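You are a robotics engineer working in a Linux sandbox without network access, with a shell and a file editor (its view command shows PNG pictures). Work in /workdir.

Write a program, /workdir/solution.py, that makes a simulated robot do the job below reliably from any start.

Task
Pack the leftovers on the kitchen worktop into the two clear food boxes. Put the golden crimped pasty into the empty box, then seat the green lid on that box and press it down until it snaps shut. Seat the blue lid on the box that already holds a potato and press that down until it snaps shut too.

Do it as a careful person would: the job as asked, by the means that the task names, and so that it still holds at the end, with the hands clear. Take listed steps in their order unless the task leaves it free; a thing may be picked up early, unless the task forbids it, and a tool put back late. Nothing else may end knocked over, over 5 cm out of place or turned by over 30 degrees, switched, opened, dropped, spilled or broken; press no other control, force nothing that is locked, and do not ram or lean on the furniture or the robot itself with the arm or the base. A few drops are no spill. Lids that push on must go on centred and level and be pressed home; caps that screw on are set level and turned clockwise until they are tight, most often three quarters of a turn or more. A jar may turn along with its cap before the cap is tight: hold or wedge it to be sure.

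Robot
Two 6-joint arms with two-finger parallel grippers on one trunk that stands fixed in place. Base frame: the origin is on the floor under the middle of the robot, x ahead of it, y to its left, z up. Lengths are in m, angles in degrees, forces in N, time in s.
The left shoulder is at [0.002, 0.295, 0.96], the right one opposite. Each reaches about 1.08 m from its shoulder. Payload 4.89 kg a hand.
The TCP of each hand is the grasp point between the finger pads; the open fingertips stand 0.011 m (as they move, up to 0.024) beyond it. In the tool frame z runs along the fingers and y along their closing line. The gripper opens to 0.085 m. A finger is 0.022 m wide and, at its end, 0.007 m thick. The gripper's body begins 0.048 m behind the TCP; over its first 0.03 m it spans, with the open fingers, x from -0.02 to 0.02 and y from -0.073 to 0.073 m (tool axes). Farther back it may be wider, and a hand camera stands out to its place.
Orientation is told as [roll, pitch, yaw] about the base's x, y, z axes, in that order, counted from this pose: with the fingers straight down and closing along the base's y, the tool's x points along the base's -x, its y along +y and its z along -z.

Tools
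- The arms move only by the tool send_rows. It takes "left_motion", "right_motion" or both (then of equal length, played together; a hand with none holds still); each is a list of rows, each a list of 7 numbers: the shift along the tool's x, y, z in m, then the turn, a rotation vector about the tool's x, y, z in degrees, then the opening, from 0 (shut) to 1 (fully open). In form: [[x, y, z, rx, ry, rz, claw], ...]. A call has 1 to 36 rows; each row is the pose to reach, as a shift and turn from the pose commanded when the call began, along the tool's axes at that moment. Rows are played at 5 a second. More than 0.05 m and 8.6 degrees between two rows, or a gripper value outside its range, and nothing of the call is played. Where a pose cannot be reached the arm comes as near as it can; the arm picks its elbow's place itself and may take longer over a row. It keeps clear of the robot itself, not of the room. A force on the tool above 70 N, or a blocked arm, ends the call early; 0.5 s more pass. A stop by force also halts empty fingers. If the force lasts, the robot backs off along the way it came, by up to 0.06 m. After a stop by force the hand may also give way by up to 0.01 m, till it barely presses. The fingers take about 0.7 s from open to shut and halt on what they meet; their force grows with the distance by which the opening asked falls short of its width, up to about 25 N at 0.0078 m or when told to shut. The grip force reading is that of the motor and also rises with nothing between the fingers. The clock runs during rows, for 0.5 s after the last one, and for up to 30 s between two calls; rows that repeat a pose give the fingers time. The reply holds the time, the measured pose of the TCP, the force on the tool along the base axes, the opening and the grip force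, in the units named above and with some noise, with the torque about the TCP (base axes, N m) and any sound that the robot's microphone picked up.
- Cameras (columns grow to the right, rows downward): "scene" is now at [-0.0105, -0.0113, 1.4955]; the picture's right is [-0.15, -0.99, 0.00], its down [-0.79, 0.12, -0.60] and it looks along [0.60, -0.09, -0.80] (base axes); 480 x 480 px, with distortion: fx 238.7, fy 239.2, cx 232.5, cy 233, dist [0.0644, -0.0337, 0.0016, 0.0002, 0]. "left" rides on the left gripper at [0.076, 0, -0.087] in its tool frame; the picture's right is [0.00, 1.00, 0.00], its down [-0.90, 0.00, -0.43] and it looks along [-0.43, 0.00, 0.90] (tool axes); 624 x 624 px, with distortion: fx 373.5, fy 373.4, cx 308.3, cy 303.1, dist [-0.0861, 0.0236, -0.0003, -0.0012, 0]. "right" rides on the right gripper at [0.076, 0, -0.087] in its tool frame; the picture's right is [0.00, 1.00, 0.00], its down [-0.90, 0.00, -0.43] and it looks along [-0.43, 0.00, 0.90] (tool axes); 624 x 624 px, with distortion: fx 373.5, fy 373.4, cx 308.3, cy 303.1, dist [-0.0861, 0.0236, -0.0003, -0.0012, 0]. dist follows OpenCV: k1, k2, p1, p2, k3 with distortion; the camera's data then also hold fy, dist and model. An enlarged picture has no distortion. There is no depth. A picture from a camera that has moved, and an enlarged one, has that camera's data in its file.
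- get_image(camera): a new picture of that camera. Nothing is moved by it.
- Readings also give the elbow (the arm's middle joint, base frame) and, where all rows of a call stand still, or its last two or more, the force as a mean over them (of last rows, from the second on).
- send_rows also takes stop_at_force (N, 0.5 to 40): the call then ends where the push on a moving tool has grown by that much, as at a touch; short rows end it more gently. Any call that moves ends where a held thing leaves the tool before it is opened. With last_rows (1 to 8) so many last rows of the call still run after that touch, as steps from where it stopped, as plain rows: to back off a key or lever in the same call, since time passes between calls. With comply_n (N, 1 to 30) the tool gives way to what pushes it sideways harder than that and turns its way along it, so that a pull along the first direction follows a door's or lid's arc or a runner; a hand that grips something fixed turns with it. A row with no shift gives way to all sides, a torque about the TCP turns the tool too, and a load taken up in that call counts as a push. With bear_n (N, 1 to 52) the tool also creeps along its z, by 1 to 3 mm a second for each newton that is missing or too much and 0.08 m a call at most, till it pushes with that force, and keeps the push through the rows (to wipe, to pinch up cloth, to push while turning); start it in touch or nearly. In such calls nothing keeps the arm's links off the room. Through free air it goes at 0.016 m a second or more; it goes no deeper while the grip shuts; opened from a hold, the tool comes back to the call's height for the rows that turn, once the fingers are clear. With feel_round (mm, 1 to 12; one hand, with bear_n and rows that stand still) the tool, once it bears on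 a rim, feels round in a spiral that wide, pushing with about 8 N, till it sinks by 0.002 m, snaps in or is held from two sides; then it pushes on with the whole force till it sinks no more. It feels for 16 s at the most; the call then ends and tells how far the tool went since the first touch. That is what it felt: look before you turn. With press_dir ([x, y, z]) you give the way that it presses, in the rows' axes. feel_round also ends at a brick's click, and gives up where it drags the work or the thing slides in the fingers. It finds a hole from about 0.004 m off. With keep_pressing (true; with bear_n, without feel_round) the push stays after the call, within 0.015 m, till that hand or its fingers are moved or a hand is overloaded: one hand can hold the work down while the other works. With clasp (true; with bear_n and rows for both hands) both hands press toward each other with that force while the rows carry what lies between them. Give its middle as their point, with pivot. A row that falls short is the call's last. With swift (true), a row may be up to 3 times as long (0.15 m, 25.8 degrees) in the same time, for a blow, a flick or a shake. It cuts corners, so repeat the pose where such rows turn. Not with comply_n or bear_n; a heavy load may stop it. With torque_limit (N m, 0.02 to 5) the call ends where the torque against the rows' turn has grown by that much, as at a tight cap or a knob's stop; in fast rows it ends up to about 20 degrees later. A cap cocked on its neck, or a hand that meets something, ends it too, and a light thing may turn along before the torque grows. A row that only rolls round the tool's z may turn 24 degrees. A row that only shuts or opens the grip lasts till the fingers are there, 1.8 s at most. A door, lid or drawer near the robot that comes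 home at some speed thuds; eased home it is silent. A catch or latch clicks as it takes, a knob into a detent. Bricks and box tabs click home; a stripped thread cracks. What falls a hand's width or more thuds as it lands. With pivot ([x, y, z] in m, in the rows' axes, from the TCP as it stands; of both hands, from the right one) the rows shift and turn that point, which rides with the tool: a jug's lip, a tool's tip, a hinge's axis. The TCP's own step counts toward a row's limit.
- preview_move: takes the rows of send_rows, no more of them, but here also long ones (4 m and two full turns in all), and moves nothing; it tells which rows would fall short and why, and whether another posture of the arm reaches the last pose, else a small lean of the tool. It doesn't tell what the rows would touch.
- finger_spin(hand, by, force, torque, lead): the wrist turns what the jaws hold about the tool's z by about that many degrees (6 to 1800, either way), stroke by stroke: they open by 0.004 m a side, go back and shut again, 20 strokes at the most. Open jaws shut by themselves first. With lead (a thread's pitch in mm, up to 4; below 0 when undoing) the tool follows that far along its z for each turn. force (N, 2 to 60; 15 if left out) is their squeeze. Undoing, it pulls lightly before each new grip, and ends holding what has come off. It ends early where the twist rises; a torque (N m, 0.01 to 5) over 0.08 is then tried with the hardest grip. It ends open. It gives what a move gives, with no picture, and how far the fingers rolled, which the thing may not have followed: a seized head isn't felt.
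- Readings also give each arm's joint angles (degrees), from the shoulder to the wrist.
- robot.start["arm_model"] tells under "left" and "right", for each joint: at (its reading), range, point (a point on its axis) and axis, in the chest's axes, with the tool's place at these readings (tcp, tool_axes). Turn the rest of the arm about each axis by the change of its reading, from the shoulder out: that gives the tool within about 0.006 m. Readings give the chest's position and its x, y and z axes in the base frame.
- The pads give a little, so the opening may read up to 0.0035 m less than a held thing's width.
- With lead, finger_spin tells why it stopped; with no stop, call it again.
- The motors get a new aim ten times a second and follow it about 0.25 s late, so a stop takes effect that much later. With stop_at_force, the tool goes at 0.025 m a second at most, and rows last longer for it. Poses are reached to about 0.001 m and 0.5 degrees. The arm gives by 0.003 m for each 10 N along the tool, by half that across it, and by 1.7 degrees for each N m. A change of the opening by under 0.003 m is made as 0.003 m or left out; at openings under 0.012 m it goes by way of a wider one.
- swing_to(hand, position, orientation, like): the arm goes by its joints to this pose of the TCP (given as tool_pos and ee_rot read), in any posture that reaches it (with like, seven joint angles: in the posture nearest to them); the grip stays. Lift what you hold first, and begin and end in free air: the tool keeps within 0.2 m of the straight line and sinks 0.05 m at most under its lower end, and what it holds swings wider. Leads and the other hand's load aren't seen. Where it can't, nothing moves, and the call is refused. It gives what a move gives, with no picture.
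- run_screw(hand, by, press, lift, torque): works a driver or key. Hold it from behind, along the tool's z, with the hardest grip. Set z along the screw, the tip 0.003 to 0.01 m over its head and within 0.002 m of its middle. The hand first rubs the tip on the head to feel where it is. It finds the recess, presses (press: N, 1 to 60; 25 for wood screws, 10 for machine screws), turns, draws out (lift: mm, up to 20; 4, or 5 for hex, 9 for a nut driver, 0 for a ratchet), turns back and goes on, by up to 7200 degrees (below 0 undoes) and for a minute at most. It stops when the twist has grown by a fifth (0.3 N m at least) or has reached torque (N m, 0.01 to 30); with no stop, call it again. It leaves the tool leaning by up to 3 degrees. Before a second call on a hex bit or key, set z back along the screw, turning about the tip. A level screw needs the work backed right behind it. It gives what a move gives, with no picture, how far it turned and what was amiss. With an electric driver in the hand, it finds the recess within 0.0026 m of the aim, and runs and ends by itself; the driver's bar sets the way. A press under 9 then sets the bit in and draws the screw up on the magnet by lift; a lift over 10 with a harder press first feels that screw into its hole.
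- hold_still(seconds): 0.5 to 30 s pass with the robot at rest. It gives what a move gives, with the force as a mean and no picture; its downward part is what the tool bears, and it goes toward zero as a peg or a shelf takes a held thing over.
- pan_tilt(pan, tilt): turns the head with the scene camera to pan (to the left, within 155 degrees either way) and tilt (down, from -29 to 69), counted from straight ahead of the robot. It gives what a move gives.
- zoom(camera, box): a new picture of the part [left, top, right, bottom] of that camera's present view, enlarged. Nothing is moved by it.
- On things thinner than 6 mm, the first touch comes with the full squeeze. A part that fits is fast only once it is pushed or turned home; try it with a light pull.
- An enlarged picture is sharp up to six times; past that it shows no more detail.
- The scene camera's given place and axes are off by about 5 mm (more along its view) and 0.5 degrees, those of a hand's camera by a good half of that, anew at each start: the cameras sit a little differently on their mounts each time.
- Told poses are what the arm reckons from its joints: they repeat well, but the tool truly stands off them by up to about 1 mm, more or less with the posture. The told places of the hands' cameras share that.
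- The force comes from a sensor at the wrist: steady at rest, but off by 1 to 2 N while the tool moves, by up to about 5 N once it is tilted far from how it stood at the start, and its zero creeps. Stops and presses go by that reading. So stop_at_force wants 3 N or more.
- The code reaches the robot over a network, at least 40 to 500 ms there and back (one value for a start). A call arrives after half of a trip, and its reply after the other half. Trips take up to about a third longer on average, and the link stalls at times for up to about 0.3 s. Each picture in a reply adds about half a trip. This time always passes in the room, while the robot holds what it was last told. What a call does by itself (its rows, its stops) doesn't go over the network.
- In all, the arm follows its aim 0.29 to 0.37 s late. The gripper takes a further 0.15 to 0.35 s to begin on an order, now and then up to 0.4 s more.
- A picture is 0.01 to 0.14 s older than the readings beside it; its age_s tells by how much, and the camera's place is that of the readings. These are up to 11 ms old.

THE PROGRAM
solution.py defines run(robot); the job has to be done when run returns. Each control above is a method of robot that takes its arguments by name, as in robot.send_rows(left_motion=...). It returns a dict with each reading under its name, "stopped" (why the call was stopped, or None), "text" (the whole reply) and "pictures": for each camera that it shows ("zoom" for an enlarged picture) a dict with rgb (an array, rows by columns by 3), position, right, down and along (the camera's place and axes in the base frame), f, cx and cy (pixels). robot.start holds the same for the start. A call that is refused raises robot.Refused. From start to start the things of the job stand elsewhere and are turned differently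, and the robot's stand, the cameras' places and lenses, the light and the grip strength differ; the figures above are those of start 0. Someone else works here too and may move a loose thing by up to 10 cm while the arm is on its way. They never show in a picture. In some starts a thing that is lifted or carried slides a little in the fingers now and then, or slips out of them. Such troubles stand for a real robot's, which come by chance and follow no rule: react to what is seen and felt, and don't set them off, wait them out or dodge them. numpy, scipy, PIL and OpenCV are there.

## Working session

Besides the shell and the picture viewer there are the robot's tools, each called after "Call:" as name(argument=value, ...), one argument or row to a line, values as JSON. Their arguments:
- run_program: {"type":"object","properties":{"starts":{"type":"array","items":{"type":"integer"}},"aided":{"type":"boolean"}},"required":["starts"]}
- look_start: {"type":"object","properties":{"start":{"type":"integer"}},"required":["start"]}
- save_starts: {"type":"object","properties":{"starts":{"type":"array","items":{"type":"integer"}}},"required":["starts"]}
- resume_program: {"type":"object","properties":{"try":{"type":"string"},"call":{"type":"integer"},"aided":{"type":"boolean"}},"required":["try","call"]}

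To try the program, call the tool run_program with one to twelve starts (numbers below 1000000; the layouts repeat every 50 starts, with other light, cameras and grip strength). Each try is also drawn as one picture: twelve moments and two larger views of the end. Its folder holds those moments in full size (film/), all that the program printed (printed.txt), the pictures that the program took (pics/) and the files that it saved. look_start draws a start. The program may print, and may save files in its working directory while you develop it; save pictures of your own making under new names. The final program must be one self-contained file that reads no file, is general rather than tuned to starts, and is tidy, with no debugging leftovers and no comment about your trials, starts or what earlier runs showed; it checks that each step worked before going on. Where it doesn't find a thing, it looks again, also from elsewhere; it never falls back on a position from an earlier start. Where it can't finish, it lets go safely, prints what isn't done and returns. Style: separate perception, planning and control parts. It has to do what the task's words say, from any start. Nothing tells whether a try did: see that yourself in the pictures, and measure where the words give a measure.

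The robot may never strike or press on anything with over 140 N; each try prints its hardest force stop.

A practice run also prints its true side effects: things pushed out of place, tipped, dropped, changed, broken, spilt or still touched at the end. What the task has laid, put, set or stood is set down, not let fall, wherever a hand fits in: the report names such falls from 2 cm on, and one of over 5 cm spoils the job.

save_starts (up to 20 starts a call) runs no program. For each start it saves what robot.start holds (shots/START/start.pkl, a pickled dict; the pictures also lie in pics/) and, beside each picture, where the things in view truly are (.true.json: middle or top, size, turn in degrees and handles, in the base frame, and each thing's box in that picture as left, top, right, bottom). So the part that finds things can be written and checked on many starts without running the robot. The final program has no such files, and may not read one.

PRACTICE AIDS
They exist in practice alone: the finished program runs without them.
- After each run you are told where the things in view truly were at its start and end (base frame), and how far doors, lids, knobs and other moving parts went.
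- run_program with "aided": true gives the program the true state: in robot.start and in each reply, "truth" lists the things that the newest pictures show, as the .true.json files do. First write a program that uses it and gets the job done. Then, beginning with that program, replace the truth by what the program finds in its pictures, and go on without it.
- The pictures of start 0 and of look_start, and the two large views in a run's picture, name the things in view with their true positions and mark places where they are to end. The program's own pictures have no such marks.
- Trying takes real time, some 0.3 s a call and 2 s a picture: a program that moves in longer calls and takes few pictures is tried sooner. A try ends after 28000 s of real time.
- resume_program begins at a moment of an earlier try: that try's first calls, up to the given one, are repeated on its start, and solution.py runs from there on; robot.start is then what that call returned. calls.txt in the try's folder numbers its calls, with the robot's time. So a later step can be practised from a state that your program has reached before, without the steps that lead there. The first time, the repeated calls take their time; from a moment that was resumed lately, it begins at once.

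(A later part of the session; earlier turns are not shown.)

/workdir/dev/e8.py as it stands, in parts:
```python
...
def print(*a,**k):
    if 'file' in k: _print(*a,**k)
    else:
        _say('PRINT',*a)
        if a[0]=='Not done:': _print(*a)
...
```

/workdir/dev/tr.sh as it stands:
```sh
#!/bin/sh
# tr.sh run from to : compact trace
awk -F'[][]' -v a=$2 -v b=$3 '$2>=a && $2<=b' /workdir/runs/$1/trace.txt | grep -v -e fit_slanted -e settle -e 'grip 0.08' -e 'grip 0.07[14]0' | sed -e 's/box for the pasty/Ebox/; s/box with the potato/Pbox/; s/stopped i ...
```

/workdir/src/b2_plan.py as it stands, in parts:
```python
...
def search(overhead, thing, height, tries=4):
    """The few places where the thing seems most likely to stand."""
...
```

```bash
cd /workdir && dev/tr.sh 038_start12 72 160 | cut -c1-150 | grep -v "see Ebox"; sed -n 150,156p runs/038_start8/calls.txt | cut -c1-200; dev/tr.sh 038_start8 144 157; grep leant runs/038_start8/trace.txt
```

```text
[72] DONE let_go_safely right lean 6
[77] see pasty 0.95/1.00 [0.7085 -0.1284 0.9347 y-12.2 t10.2] TRUE [0.708, -0.135, 0.946] y169.0 t174
[79] feel False [-0.1  0.   0.2] z 0.9670 gap 0.0852 g 0.1
[81] feel True [ 0.  -0.2  7.3] z 0.9411 gap 0.0852 g 0.3
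[87] grip 0.0670 z 0.9473 gap 0.0672 g 0.5
[88] grip 0.0700 z 0.9473 gap 0.0705 g 0.5
[89] grip 0.0660 z 0.9475 gap 0.0664 g 0.3
[90] grip 0.0690 z 0.9475 gap 0.0696 g 0.0
[91] grip 0.0650 z 0.9479 gap 0.0647 g 4.4
[93] check_load pasty 0.30/0.64 (3.1 -0.0 -0.5 mm; 0.0 14.1 0.0 deg) [0.7115 -0.1293 0.9593 y-13.2 t11.9] TRUE [0.71, -0.128, 0.971] y168.0 t173
[93] DONE pick_up right lean 0
[95] grip 0.0767 z 1.0339 gap 0.0772 g 0.0
[95] DROP golden edge distance 0.007
[95] PRINT Setback: practice drop
[97] DONE let_go_safely right lean 0
[102] see pasty 0.93/1.00 [0.7180 -0.2036 0.9360 y-25.3 t13.1] TRUE [0.715, -0.208, 0.946] y159.0 t174
[104] feel False [-0.1  0.1  0.1] z 0.9588 gap 0.0000 g 34.1
[105] feel False [ 0.2 -0.1  0.5] z 0.9592 gap 0.0000 g 33.8
[107] DONE push_pasty right lean 0
[110] see pasty 0.86/1.00 [0.6446 -0.1956 y-13.0] TRUE [0.644, -0.196, 0.946] y167.0 t174
[112] feel False [-0.7  0.3  0.2] z 0.9589 gap 0.0000 g 34.4
[113] feel False [-0.2  0.3 -0. ] z 0.9587 gap 0.0000 g 34.5
[115] DONE push_pasty right lean 0
[118] see pasty 0.96/1.00 [0.6647 -0.1550 0.9346 y-25.4 t10.5] TRUE [0.666, -0.156, 0.946] y154.0 t174
[120] feel False [0.3 0.1 0.4] z 0.9672 gap 0.0848 g 0.1
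[122] feel True [-0.4  0.2  7.4] z 0.9412 gap 0.0848 g 0.1
[128] grip 0.0670 z 0.9472 gap 0.0672 g 0.4
[129] grip 0.0700 z 0.9473 gap 0.0699 g 0.0
[130] grip 0.0660 z 0.9478 gap 0.0664 g 1.1
[131] grip 0.0690 z 0.9469 gap 0.0692 g 0.1
[132] PRINT   [132] STOP  3 (right hand): the held thing left the tool
[132] grip 0.0650 z 0.9477 gap 0.0657 g 1.1
[133] grip 0.0680 z 0.9478 gap 0.0684 g 0.0
[134] grip 0.0640 z 0.9482 gap 0.0636 g 3.9
[135] grip 0.0670 z 0.9472 gap 0.0676 g 0.0
[136] PRINT   [136] STOP  3 (right hand): the held thing left the tool
[136] grip 0.0630 z 0.9472 gap 0.0709 g 2.1
[137] grip 0.0660 z 0.9489 gap 0.0660 g 0.1
[138] grip 0.0620 z 0.9492 gap 0.0628 g 2.6
[139] grip 0.0650 z 0.9492 gap 0.0657 g 0.1
[140] PRINT   [140] STOP  3 (right hand): the held thing left the tool
[140] grip 0.0610 z 0.9492 gap 0.0628 g 0.0
[141] grip 0.0640 z 0.9493 gap 0.0628 g 0.2
[142] grip 0.0600 z 0.9500 gap 0.0605 g 5.5
[144] check_load pasty 0.45/0.62 (8.8 0.0 -0.3 mm; -0.0 -13.2 0.0 deg) [0.6721 -0.1598 0.9579 y-24.5 t13.8] TRUE [0.665, -0.155, 0.97] y154.0 t174
[144] DONE pick_up right lean 0
[146] check_load pasty 0.46/0.64 (9.6 0.0 -0.3 mm; 0.0 -12.7 0.0 deg) [0.7200 -0.2959 1.0200 y-24.4 t13.5] TRUE [0.712, -0.291, 1.033] y154.0 t174
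[147] bring_over Ebox 0.36/0.38 (0.7 4.9 0.0 mm; 0.0 -0.0 3.6 deg) [0.7105 -0.2942 y158.0] TRUE [0.711, -0.294, 0.96] y-22.0 t0
[149] check_load pasty 0.44/0.64 (9.0 0.0 -0.3 mm; 0.0 -12.2 0.0 deg) [0.7177 -0.2995 1.0193 y-20.6 t12.9] TRUE [0.711, -0.295, 1.032] y158.0 t174
[150] bring_over Ebox 0.38/0.38 (0.4 -0.2 0.0 mm; 0.0 -0.0 0.0 deg) [0.7103 -0.2938 y158.0] TRUE [0.711, -0.294, 0.96] y-22.0 t0
[152] feel False [ 0.2 -0.6  0.6] z 1.0092 gap 0.0605 g 4.5
[153] grip 0.0635 z 1.0087 gap 0.0640 g 0.0
[157] DONE pack_pasty right lean 0
[159] END pasty [0.708, -0.291, 0.95] 160.0 174
[159] END food box [0.707, -0.293, 0.96] -22.0 0
[159] END food box [0.531, 0.094, 0.96] -93.0 0
[159] END lid [0.502, -0.245, 0.948] -93.0 0
150 327.9 s send_rows
151 330.0 s send_rows
152 331.8 s send_rows
153 336.1 s send_rows
154 338.2 s send_rows
155 344.1 s send_rows
156 345.8 s send_rows
[145] check_load pasty 0.25/0.41 (4.2 0.0 3.7 mm; 0.0 -12.4 0.0 deg) [0.6944 -0.2966 0.9900 y-162.9 t162.3] TRUE [0.696, -0.298, 0.97] y-142.0 t174
[145] DONE pick_up right lean 24
[147] check_load pasty 0.31/0.42 (2.7 0.1 3.0 mm; 0.0 -10.4 -0.0 deg) [0.6733 -0.1853 1.0525 y-20.8 t161.7] TRUE [0.674, -0.184, 1.033] y10.0 t174
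[148] bring_over Ebox 0.28/0.28 (0.0 0.1 0.0 mm; 0.0 0.0 -0.0 deg) [0.6684 -0.1852 y7.8] TRUE [0.669, -0.186, 0.96] y7.0 t0
[150] feel False [-0.4 -0.2  0.3] z 1.0094 gap 0.0688 g 5.3
[151] grip 0.0718 z 1.0094 gap 0.0718 g 0.0
[153] PRINT   [153] the right forearm leant on something, up to 12 N 
[153] PRINT Setback: the arm brushed against something
[154] grip 0.0748 z 1.0599 gap 0.0752 g 0.1
[154] DONE let_go_safely right lean 0
[157] see Ebox 0.93/1.00 [0.6691 -0.1850 y5.5] TRUE [0.669, -0.186, 0.96] y5.0 t0
[157] DONE pack_pasty right lean 0
[153] PRINT   [153] the right forearm leant on something, up to 12 N 
```

View /workdir/runs/038_start12/film.png

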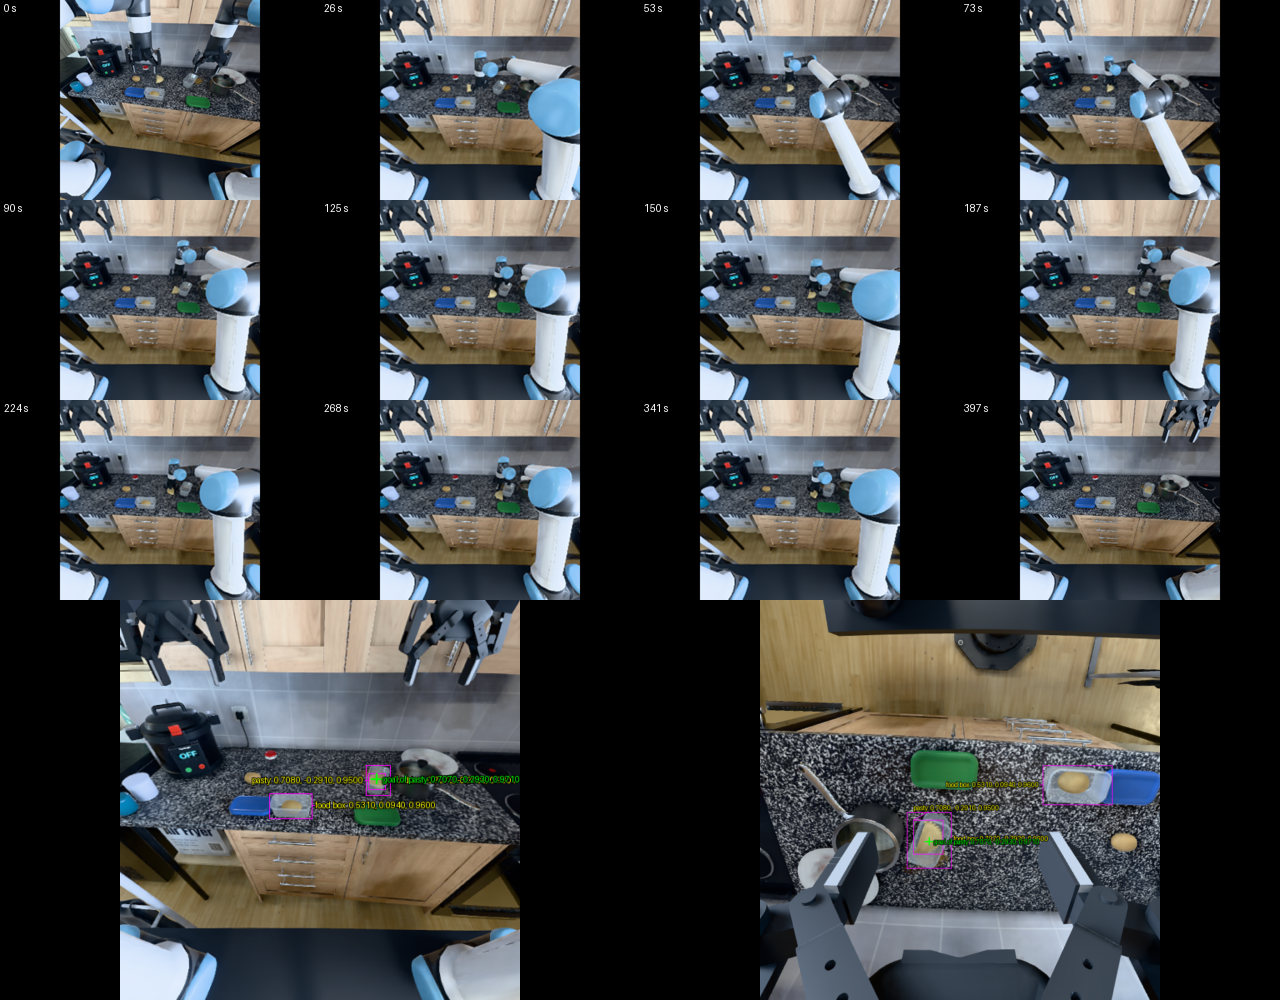

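```bash
cd /workdir && printf 'def run(robot):\n    robot.hold_still(seconds=0.5)\n' > solution.py
```

```text
(no output)
```

Call:
resume_program(
  try="038_start12",
  call=127,
)

```text
start 12: the program ran to its end; ended at 333 s after 1 calls; force stops 0; side effects: food box was pushed out of place; picture: runs/039_start12/film.png
truly, at the start (base frame, m): pasty middle [0.771, 0.072, 0.947], turned -174.0 degrees; food box middle [0.747, -0.213, 0.96], turned -31.0 degrees; food box middle [0.531, 0.094, 0.96], turned -93.0 degrees; lid middle [0.502, -0.245, 0.948], turned -93.0 degrees; baking potato middle [0.531, 0.094, 0.959], turned -93.0 degrees; lid middle [0.551, 0.263, 0.948], turned -93.0 degrees; saucepan lid middle [0.688, -0.454, 1.045], turned -153.0 degrees
truly, at the end (base frame, m): pasty middle [0.666, -0.156, 0.946], turned 154.0 degrees; food box middle [0.711, -0.294, 0.96], turned -22.0 degrees; food box middle [0.531, 0.094, 0.96], turned -93.0 degrees; lid middle [0.502, -0.245, 0.948], turned -93.0 degrees; top north units drawer middle [0.692, 0.081, 0.805], slid to 0.0 (shut 0.0, open 0.475); baking potato middle [0.531, 0.094, 0.959], turned -93.0 degrees; saucepan lid middle [0.688, -0.454, 1.045], turned -153.0 degrees; saucepan middle [0.614, -0.492, 0.979], turned -153.0 degrees; second north units drawer middle [0.692, 0.081, 0.655], slid to 0.0 (shut 0.0, open 0.475); lid middle [0.551, 0.263, 0.948], turned -93.0 degrees
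truly, parts that move: top north units drawer slides from 0 (shut) to 475 (open) mm: 0 at the start, 0 to 0 on the way, 0 at the end; dial turns from 0 (shut) to 355 (open) degrees: 0 at the start, 0 to 0 on the way, 0 at the end; second north units drawer slides from 0 (shut) to 475 (open) mm: 0 at the start, 0 to 0 on the way, 0 at the end; third north units drawer slides from 0 (shut) to 475 (open) mm: 0 at the start, 0 to 0 on the way, 0 at the end
```

Call:
resume_program(
  try="038_start12",
  call=135,
)

```text
start 12: the program ran to its end; ended at 347 s after 1 calls; force stops 0; side effects: pasty broken; food box was pushed out of place; picture: runs/040_start12/film.png
truly, at the start (base frame, m): pasty middle [0.771, 0.072, 0.947], turned -174.0 degrees; food box middle [0.747, -0.213, 0.96], turned -31.0 degrees; food box middle [0.531, 0.094, 0.96], turned -93.0 degrees; lid middle [0.502, -0.245, 0.948], turned -93.0 degrees; baking potato middle [0.531, 0.094, 0.959], turned -93.0 degrees; lid middle [0.551, 0.263, 0.948], turned -93.0 degrees; saucepan lid middle [0.688, -0.454, 1.045], turned -153.0 degrees
truly, at the end (base frame, m): pasty middle [0.666, -0.155, 0.946], turned 154.0 degrees; food box middle [0.711, -0.294, 0.96], turned -22.0 degrees; food box middle [0.531, 0.094, 0.96], turned -93.0 degrees; lid middle [0.502, -0.245, 0.948], turned -93.0 degrees; top north units drawer middle [0.692, 0.081, 0.805], slid to 0.0 (shut 0.0, open 0.475); baking potato middle [0.531, 0.094, 0.959], turned -93.0 degrees; saucepan lid middle [0.688, -0.454, 1.045], turned -153.0 degrees; saucepan middle [0.614, -0.492, 0.979], turned -153.0 degrees; second north units drawer middle [0.692, 0.081, 0.655], slid to 0.0 (shut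 0.0, open 0.475); lid middle [0.551, 0.263, 0.948], turned -93.0 degrees
truly, parts that move: top north units drawer slides from 0 (shut) to 475 (open) mm: 0 at the start, 0 to 0 on the way, 0 at the end; second north units drawer slides from 0 (shut) to 475 (open) mm: 0 at the start, 0 to 0 on the way, 0 at the end
```

Call:
resume_program(
  try="038_start12",
  call=137,
)

```text
start 12: the program ran to its end; ended at 352 s after 1 calls; force stops 0; side effects: pasty broken; food box was pushed out of place; picture: runs/041_start12/film.png
truly, at the start (base frame, m): pasty middle [0.771, 0.072, 0.947], turned -174.0 degrees; food box middle [0.747, -0.213, 0.96], turned -31.0 degrees; food box middle [0.531, 0.094, 0.96], turned -93.0 degrees; lid middle [0.502, -0.245, 0.948], turned -93.0 degrees; baking potato middle [0.531, 0.094, 0.959], turned -93.0 degrees; lid middle [0.551, 0.263, 0.948], turned -93.0 degrees; saucepan lid middle [0.688, -0.454, 1.045], turned -153.0 degrees
truly, at the end (base frame, m): pasty middle [0.666, -0.155, 0.946], turned 154.0 degrees; food box middle [0.711, -0.294, 0.96], turned -22.0 degrees; food box middle [0.531, 0.094, 0.96], turned -93.0 degrees; lid middle [0.502, -0.245, 0.948], turned -93.0 degrees; top north units drawer middle [0.692, 0.081, 0.805], slid to 0.0 (shut 0.0, open 0.475); baking potato middle [0.531, 0.094, 0.959], turned -93.0 degrees; saucepan lid middle [0.688, -0.454, 1.045], turned -153.0 degrees; saucepan middle [0.614, -0.492, 0.979], turned -153.0 degrees; second north units drawer middle [0.692, 0.081, 0.655], slid to 0.0 (shut 0.0, open 0.475); lid middle [0.551, 0.263, 0.948], turned -93.0 degrees
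truly, parts that move: top north units drawer slides from 0 (shut) to 475 (open) mm: 0 at the start, 0 to 0 on the way, 0 at the end; second north units drawer slides from 0 (shut) to 475 (open) mm: 0 at the start, 0 to 0 on the way, 0 at the end
```

```bash
cd /workdir && for r in runs/03[4-8]*/trace.txt; do awk -v r=$(basename $(dirname $r)) '/ grip 0.06/{if($9>0.9) s=s" "substr($3,4,2)":"substr($7,4,3)"/"$9} /check_load pasty/{if(s!="")print r, s; s=""}' $r; done | awk '{k=$1; $1=""; a[k]=a[k]" |"$0} END{for(k in a) print k,a[k]}' | sort | cut -c1-260
```

```text
034_start1  | 67:686/5.4
034_start2  | 67:689/5.2
034_start3  | 66:676/4.3
034_start4  | 67:692/5.6 | 67:692/4.1
034_start6  | 67:693/3.9 66:687/4.5 | 67:693/4.4
035_start10  | 67:693/6.0
035_start7  | 67:696/3.5 66:688/7.2 | 67:688/2.8 66:680/4.8
035_start8  | 67:688/6.4
035_start9  | 67:692/4.7
038_start10  | 67:693/4.7 | 67:695/4.2 | 67:693/5.3
038_start11  | 66:669/3.8 65:659/2.1 64:656/4.3
038_start12  | 66:657/4.3 | 67:672/1.6 66:657/5.4 | 65:647/4.4 | 66:664/1.1 65:657/1.1 64:636/3.9 63:709/2.1 62:628/2.6 60:605/5.5
038_start6  | 67:693/4.5 | 67:693/3.2 66:687/5.2 | 67:693/3.9 66:687/4.8 | 67:693/4.1
038_start8  | 67:688/6.4 | 67:688/6.6 | 67:692/5.2 | 67:684/2.5 66:680/5.0 67:688/5.6
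038_start9  | 67:692/3.6 66:684/5.6 | 67:684/5.6 67:692/4.0 | 67:692/4.0 | 67:688/4.3 | 67:680/3.4 66:676/4.5 | 67:684/2.7 66:680/3.7 69:680/3.8 65:673/6.5 | 67:684/2.8 66:680/3.6 69:680/3.4 65:673/6.4 | 67:688/3.7 66:680/5.7 | 67:684/3.6 66:680/4.0 | 67:688/3
```

```bash
cd /workdir; dev/tr.sh 038_start8 26 38; grep -n "grip 0.074" runs/038_start8/trace.txt | head -1; cat > solution.py <<'EOF'
def run(robot):
    for o in (0.071,0.065):
        r=robot.send_rows(right_motion=[[0,0,0,0,0,0,o/0.085]]*3)
        print(o,r['right_finger_gap'],r['right_grasp_force'])
    for k in range(3):
        r=robot.hold_still(seconds=1); print(r['right_grasp_force'])
EOF
```

```text
[27] see pasty 0.94/1.00 [0.8887 -0.2405 y-113.5] TRUE [0.889, -0.242, 0.947] y-114.0 t0
[29] feel False [0.8 0.9 0.9] z 0.9677 gap 0.0851 g 0.0
[31] feel True [-0.2 -0.3  5.8] z 0.9396 gap 0.0851 g 0.8
[36] grip 0.0670 z 0.9459 gap 0.0688 g 6.4
[38] check_load pasty 0.56/0.72 (2.0 0.0 -0.0 mm; -0.0 -3.1 0.0 deg) [0.8883 -0.2424 0.9540 y-113.7 t2.9] TRUE [0.89, -0.242, 0.971] y-114.0 t0
[38] DONE pick_up right lean 0
13:[34] grip 0.0740 z 0.9454 gap 0.0741 g 0.0 F [-0.9 -1.   0.2]
```

Call:
resume_program(
  try="038_start8",
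  call=34,
)

```text
start 8: the program ran to its end; ended at 65 s after 5 calls; force stops 0; side effects: pasty is still touched; picture: runs/042_start8/film.png
truly, at the start (base frame, m): pasty middle [0.889, -0.242, 0.947], turned -114.0 degrees; food box middle [0.712, -0.218, 0.96], turned -7.0 degrees; food box middle [0.496, 0.035, 0.96], turned -96.0 degrees; lid middle [0.452, -0.302, 0.948], turned -96.0 degrees; baking potato middle [0.496, 0.035, 0.959], turned -96.0 degrees; saucepan lid middle [0.628, -0.519, 1.045], turned -156.0 degrees; lid middle [0.522, 0.203, 0.948], turned -96.0 degrees; saucepan middle [0.553, -0.553, 0.979], turned -156.0 degrees
truly, at the end (base frame, m): pasty middle [0.89, -0.242, 0.948], turned -114.0 degrees; food box middle [0.712, -0.218, 0.96], turned -7.0 degrees; food box middle [0.496, 0.035, 0.96], turned -96.0 degrees; top north units drawer middle [0.656, 0.016, 0.805], slid to 0.0 (shut 0.0, open 0.475); saucepan middle [0.553, -0.553, 0.979], turned -156.0 degrees; kitchen timer middle [0.881, 0.168, 0.947], turned -96.0 degrees; dial middle [0.881, 0.168, 0.978], turned to 0.0 degrees (shut 0.0, open 355.0); lid middle [0.452, -0.302, 0.948], turned -96.0 degrees
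truly, parts that move: third cooker-side wall cupboard cupboard door turns from 0 (shut) to 94 (open) degrees: 0 at the start, 0 to 0 on the way, 0 at the end; top north units drawer slides from 0 (shut) to 475 (open) mm: 0 at the start, 0 to 0 on the way, 0 at the end; dial turns from 0 (shut) to 355 (open) degrees: 0 at the start, 0 to 0 on the way, 0 at the end; second north units drawer slides from 0 (shut) to 475 (open) mm: 0 at the start, 0 to 0 on the way, 0 at the end
0.071 0.0711 0.3
0.065 0.0684 8.8
8.7
8.6
8.7
```

```bash
cd /workdir && sed -i 's/(0.071,0.065)/(0.071,0.062)/' solution.py
```

```text
(no output)
```

Call:
resume_program(
  try="038_start8",
  call=34,
)

```text
start 8: the program ran to its end; ended at 65 s after 5 calls; force stops 0; side effects: pasty is still touched; picture: runs/043_start8/film.png
truly, at the start (base frame, m): pasty middle [0.889, -0.242, 0.947], turned -114.0 degrees; food box middle [0.712, -0.218, 0.96], turned -7.0 degrees; food box middle [0.496, 0.035, 0.96], turned -96.0 degrees; lid middle [0.452, -0.302, 0.948], turned -96.0 degrees; baking potato middle [0.496, 0.035, 0.959], turned -96.0 degrees; saucepan lid middle [0.628, -0.519, 1.045], turned -156.0 degrees; lid middle [0.522, 0.203, 0.948], turned -96.0 degrees; saucepan middle [0.553, -0.553, 0.979], turned -156.0 degrees
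truly, at the end (base frame, m): pasty middle [0.89, -0.242, 0.948], turned -114.0 degrees; food box middle [0.712, -0.218, 0.96], turned -7.0 degrees; food box middle [0.496, 0.035, 0.96], turned -96.0 degrees; top north units drawer middle [0.656, 0.016, 0.805], slid to 0.0 (shut 0.0, open 0.475); saucepan middle [0.553, -0.553, 0.979], turned -156.0 degrees; kitchen timer middle [0.881, 0.168, 0.947], turned -96.0 degrees; dial middle [0.881, 0.168, 0.978], turned to 0.0 degrees (shut 0.0, open 355.0); lid middle [0.452, -0.302, 0.948], turned -96.0 degrees
truly, parts that move: top north units drawer slides from 0 (shut) to 475 (open) mm: 0 at the start, 0 to 0 on the way, 0 at the end; dial turns from 0 (shut) to 355 (open) degrees: 0 at the start, 0 to 0 on the way, 0 at the end
0.071 0.0711 0.3
0.062 0.0673 17.1
17.0
16.9
16.4
```

```bash
cd /workdir && python3 - <<'EOF'
import re,glob,numpy as np
for f in sorted(glob.glob('runs/03[458]*/trace.txt')):
    last={}; out=''
    for l in open(f):
        if 'DROP' in l or 'left the tool' in l and 'Setback' in l: out+=' D'
        if 'DONE push' in l: out+=' P'
        m=re.search(r'(?:see|bring_over) (box for|box with).*TRUE \[([-\d.]+), ([-\d.]+).*?y([-\d.]+)',l)
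        if m:
            p=np.array([float(m[2]),float(m[3]),float(m[4])])
            if m[1] in last:
                d=p-last[m[1]]
                if np.hypot(*d[:2])>.0055: out+=' %s%.0f/%.0f'%(m[1][4],np.hypot(*d[:2])*1e3,d[2])
            last[m[1]]=p
    print(f[5:16],out)
EOF
```

```text
034_start1/  D
034_start2/ 
034_start3/  D D f20/-1 D
034_start4/  D D
034_start5/  f94/0
034_start6/  D D f15/-3
035_start10  D f10/-2
035_start7/  D D f8/1 D D D D
035_start8/  D f14/-2
035_start9/  D f8/2
038_start10  D P P f29/17 P D f26/8 P D
038_start11  D f7/1
038_start12  f55/0 D P D f7/3 D f21/1 P P
038_start6/  D D P P D f14/-8 P P
038_start8/  D f20/-5 P D f32/15 P D f6/4 D P
038_start9/  D f8/4 P D D D
```

```bash
cd /workdir && grep -E "(see|bring_over) box for" runs/038_start12/trace.txt | sed 's/.*\(^\[[0-9]*\]\).*TRUE/\1/' | cut -c1-50; grep -E "(see|bring_over) box for" runs/034_start5/trace.txt | sed 's/.*\(^\[[0-9]*\]\).*TRUE/\1/' | cut -c1-50 | head -4;  dev/tr.sh 038_start12 20 38
```

```text
[6] [0.747, -0.213, 0.96] y-31.0 t0 [0.93, 0.991]
[17] [0.722, -0.262, 0.96] y-31.0 t0 [0.93, 0.991]
[19] [0.722, -0.262, 0.96] y-31.0 t0 [0.93, 0.991]
[40] [0.72, -0.264, 0.96] y-30.0 t0 [0.93, 0.991]
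[75] [0.721, -0.271, 0.96] y-27.0 t0 [0.93, 0.991]
[100] [0.713, -0.29, 0.96] y-26.0 t0 [0.93, 0.991]
[147] [0.711, -0.294, 0.96] y-22.0 t0 [0.93, 0.991
[150] [0.711, -0.294, 0.96] y-22.0 t0 [0.93, 0.991
[157] [0.707, -0.293, 0.96] y-22.0 t0 [0.93, 0.991
[6] [0.621, -0.19, 0.96] y163.0 t0 [0.93, 0.991]
[17] [0.706, -0.229, 0.96] y163.0 t0 [0.93, 0.991]
[19] [0.706, -0.229, 0.96] y163.0 t0 [0.93, 0.991]
[32] [0.706, -0.229, 0.96] y163.0 t0 [0.93, 0.991]
[21] see pasty 0.97/1.00 [0.7711 0.0722 y-174.2] TRUE [0.771, 0.072, 0.947] y-174.0 t0
[23] feel False [-0.6  0.1  0.5] z 0.9673 gap 0.0852 g 0.1
[25] feel True [-0.1  0.1  7.1] z 0.9409 gap 0.0852 g 0.2
[29] PRINT   [29] STOP  3 (right hand): the held thing left the tool
[29] grip 0.0670 z 0.9472 gap 0.0676 g 0.5
[30] grip 0.0700 z 0.9472 gap 0.0709 g 0.0
[31] grip 0.0660 z 0.9478 gap 0.0657 g 4.3
[33] check_load pasty 0.52/0.67 (0.6 0.0 0.0 mm; -0.0 -3.3 -0.0 deg) [0.7704 0.0724 0.9542 y-174.1 t3.2] TRUE [0.771, 0.071, 0.972] y-174.0 t0
[33] DONE pick_up right lean 0
[35] grip 0.0773 z 1.0344 gap 0.0780 g 0.1
[35] DROP golden edge distance 0.033
[35] PRINT Setback: practice drop
[37] DONE let_go_safely right lean 0
```

```bash
cd /workdir && printf 'def run(robot):\n    robot.hold_still(seconds=0.5)\n' > solution.py; for s in 8 10; do grep -E "(see|bring_over) box for" runs/038_start$s/trace.txt | sed 's/.*\(^\[[0-9]*\]\).*TRUE/\1/' | cut -c1-36 | awk '{k=$2$3; if(k!=p)print; p=k}'; done
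```

```text
[6] [0.712, -0.218, 0.96] y-7.0 t0 [
[45] [0.692, -0.214, 0.96] y-12.0 t0
[74] [0.669, -0.192, 0.96] y3.0 t0 [
[103] [0.669, -0.186, 0.96] y7.0 t0 
[6] [0.775, -0.117, 0.96] y-65.0 t0 
[38] [0.775, -0.119, 0.96] y-66.0 t0
[109] [0.763, -0.145, 0.96] y-49.0 t
[146] [0.767, -0.171, 0.96] y-41.0 t
[185] [0.765, -0.175, 0.96] y-39.0 t
```

Call:
resume_program(
  try="038_start12",
  call=76,
)

```text
start 12: the program ran to its end; ended at 192 s after 1 calls; force stops 0; side effects: none; picture: runs/044_start12/film.png
truly, at the start (base frame, m): pasty middle [0.771, 0.072, 0.947], turned -174.0 degrees; food box middle [0.747, -0.213, 0.96], turned -31.0 degrees; food box middle [0.531, 0.094, 0.96], turned -93.0 degrees; lid middle [0.502, -0.245, 0.948], turned -93.0 degrees; baking potato middle [0.531, 0.094, 0.959], turned -93.0 degrees; lid middle [0.551, 0.263, 0.948], turned -93.0 degrees; saucepan lid middle [0.688, -0.454, 1.045], turned -153.0 degrees
truly, at the end (base frame, m): pasty middle [0.708, -0.135, 0.946], turned 169.0 degrees; food box middle [0.721, -0.271, 0.96], turned -27.0 degrees; food box middle [0.531, 0.094, 0.96], turned -93.0 degrees; lid middle [0.502, -0.245, 0.948], turned -93.0 degrees; saucepan lid middle [0.688, -0.454, 1.045], turned -153.0 degrees; saucepan middle [0.614, -0.492, 0.979], turned -153.0 degrees; baking potato middle [0.531, 0.094, 0.959], turned -93.0 degrees; top north units drawer middle [0.692, 0.081, 0.805], slid to 0.0 (shut 0.0, open 0.475)
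truly, parts that move: top north units drawer slides from 0 (shut) to 475 (open) mm: 0 at the start, 0 to 0 on the way, 0 at the end; dial turns from 0 (shut) to 355 (open) degrees: 0 at the start, 0 to 0 on the way, 0 at the end; second north units drawer slides from 0 (shut) to 475 (open) mm: 0 at the start, 0 to 0 on the way, 0 at the end; third north units drawer slides from 0 (shut) to 475 (open) mm: 0 at the start, 0 to 0 on the way, 0 at the end
```

Call:
resume_program(
  try="038_start10",
  call=110,
)

```text
start 10: the program ran to its end; ended at 296 s after 1 calls; force stops 0; side effects: none; picture: runs/045_start10/film.png
truly, at the start (base frame, m): pasty middle [0.709, 0.126, 0.947], turned 25.0 degrees; food box middle [0.775, -0.117, 0.96], turned -65.0 degrees; food box middle [0.518, 0.136, 0.96], turned -86.0 degrees; baking potato middle [0.518, 0.136, 0.959], turned -86.0 degrees; lid middle [0.529, -0.204, 0.948], turned -86.0 degrees; lid middle [0.517, 0.306, 0.948], turned -86.0 degrees
truly, at the end (base frame, m): pasty middle [0.757, -0.045, 0.947], turned -5.0 degrees; food box middle [0.763, -0.145, 0.96], turned -49.0 degrees; food box middle [0.518, 0.136, 0.96], turned -86.0 degrees; saucepan lid middle [0.738, -0.39, 1.045], turned -146.0 degrees; lid middle [0.529, -0.204, 0.948], turned -86.0 degrees; saucepan middle [0.668, -0.436, 0.979], turned -146.0 degrees; top north units drawer middle [0.679, 0.142, 0.805], slid to 0.0 (shut 0.0, open 0.475); baking potato middle [0.518, 0.136, 0.959], turned -86.0 degrees; dinner plate middle [0.949, -0.519, 0.942], turned -86.0 degrees
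truly, parts that move: top north units drawer slides from 0 (shut) to 475 (open) mm: 0 at the start, 0 to 0 on the way, 0 at the end; dial turns from 0 (shut) to 355 (open) degrees: 0 at the start, 0 to 0 on the way, 0 at the end; second north units drawer slides from 0 (shut) to 475 (open) mm: 0 at the start, 0 to 0 on the way, 0 at the end; third north units drawer slides from 0 (shut) to 475 (open) mm: 0 at the start, 0 to 0 on the way, 0 at the end
```

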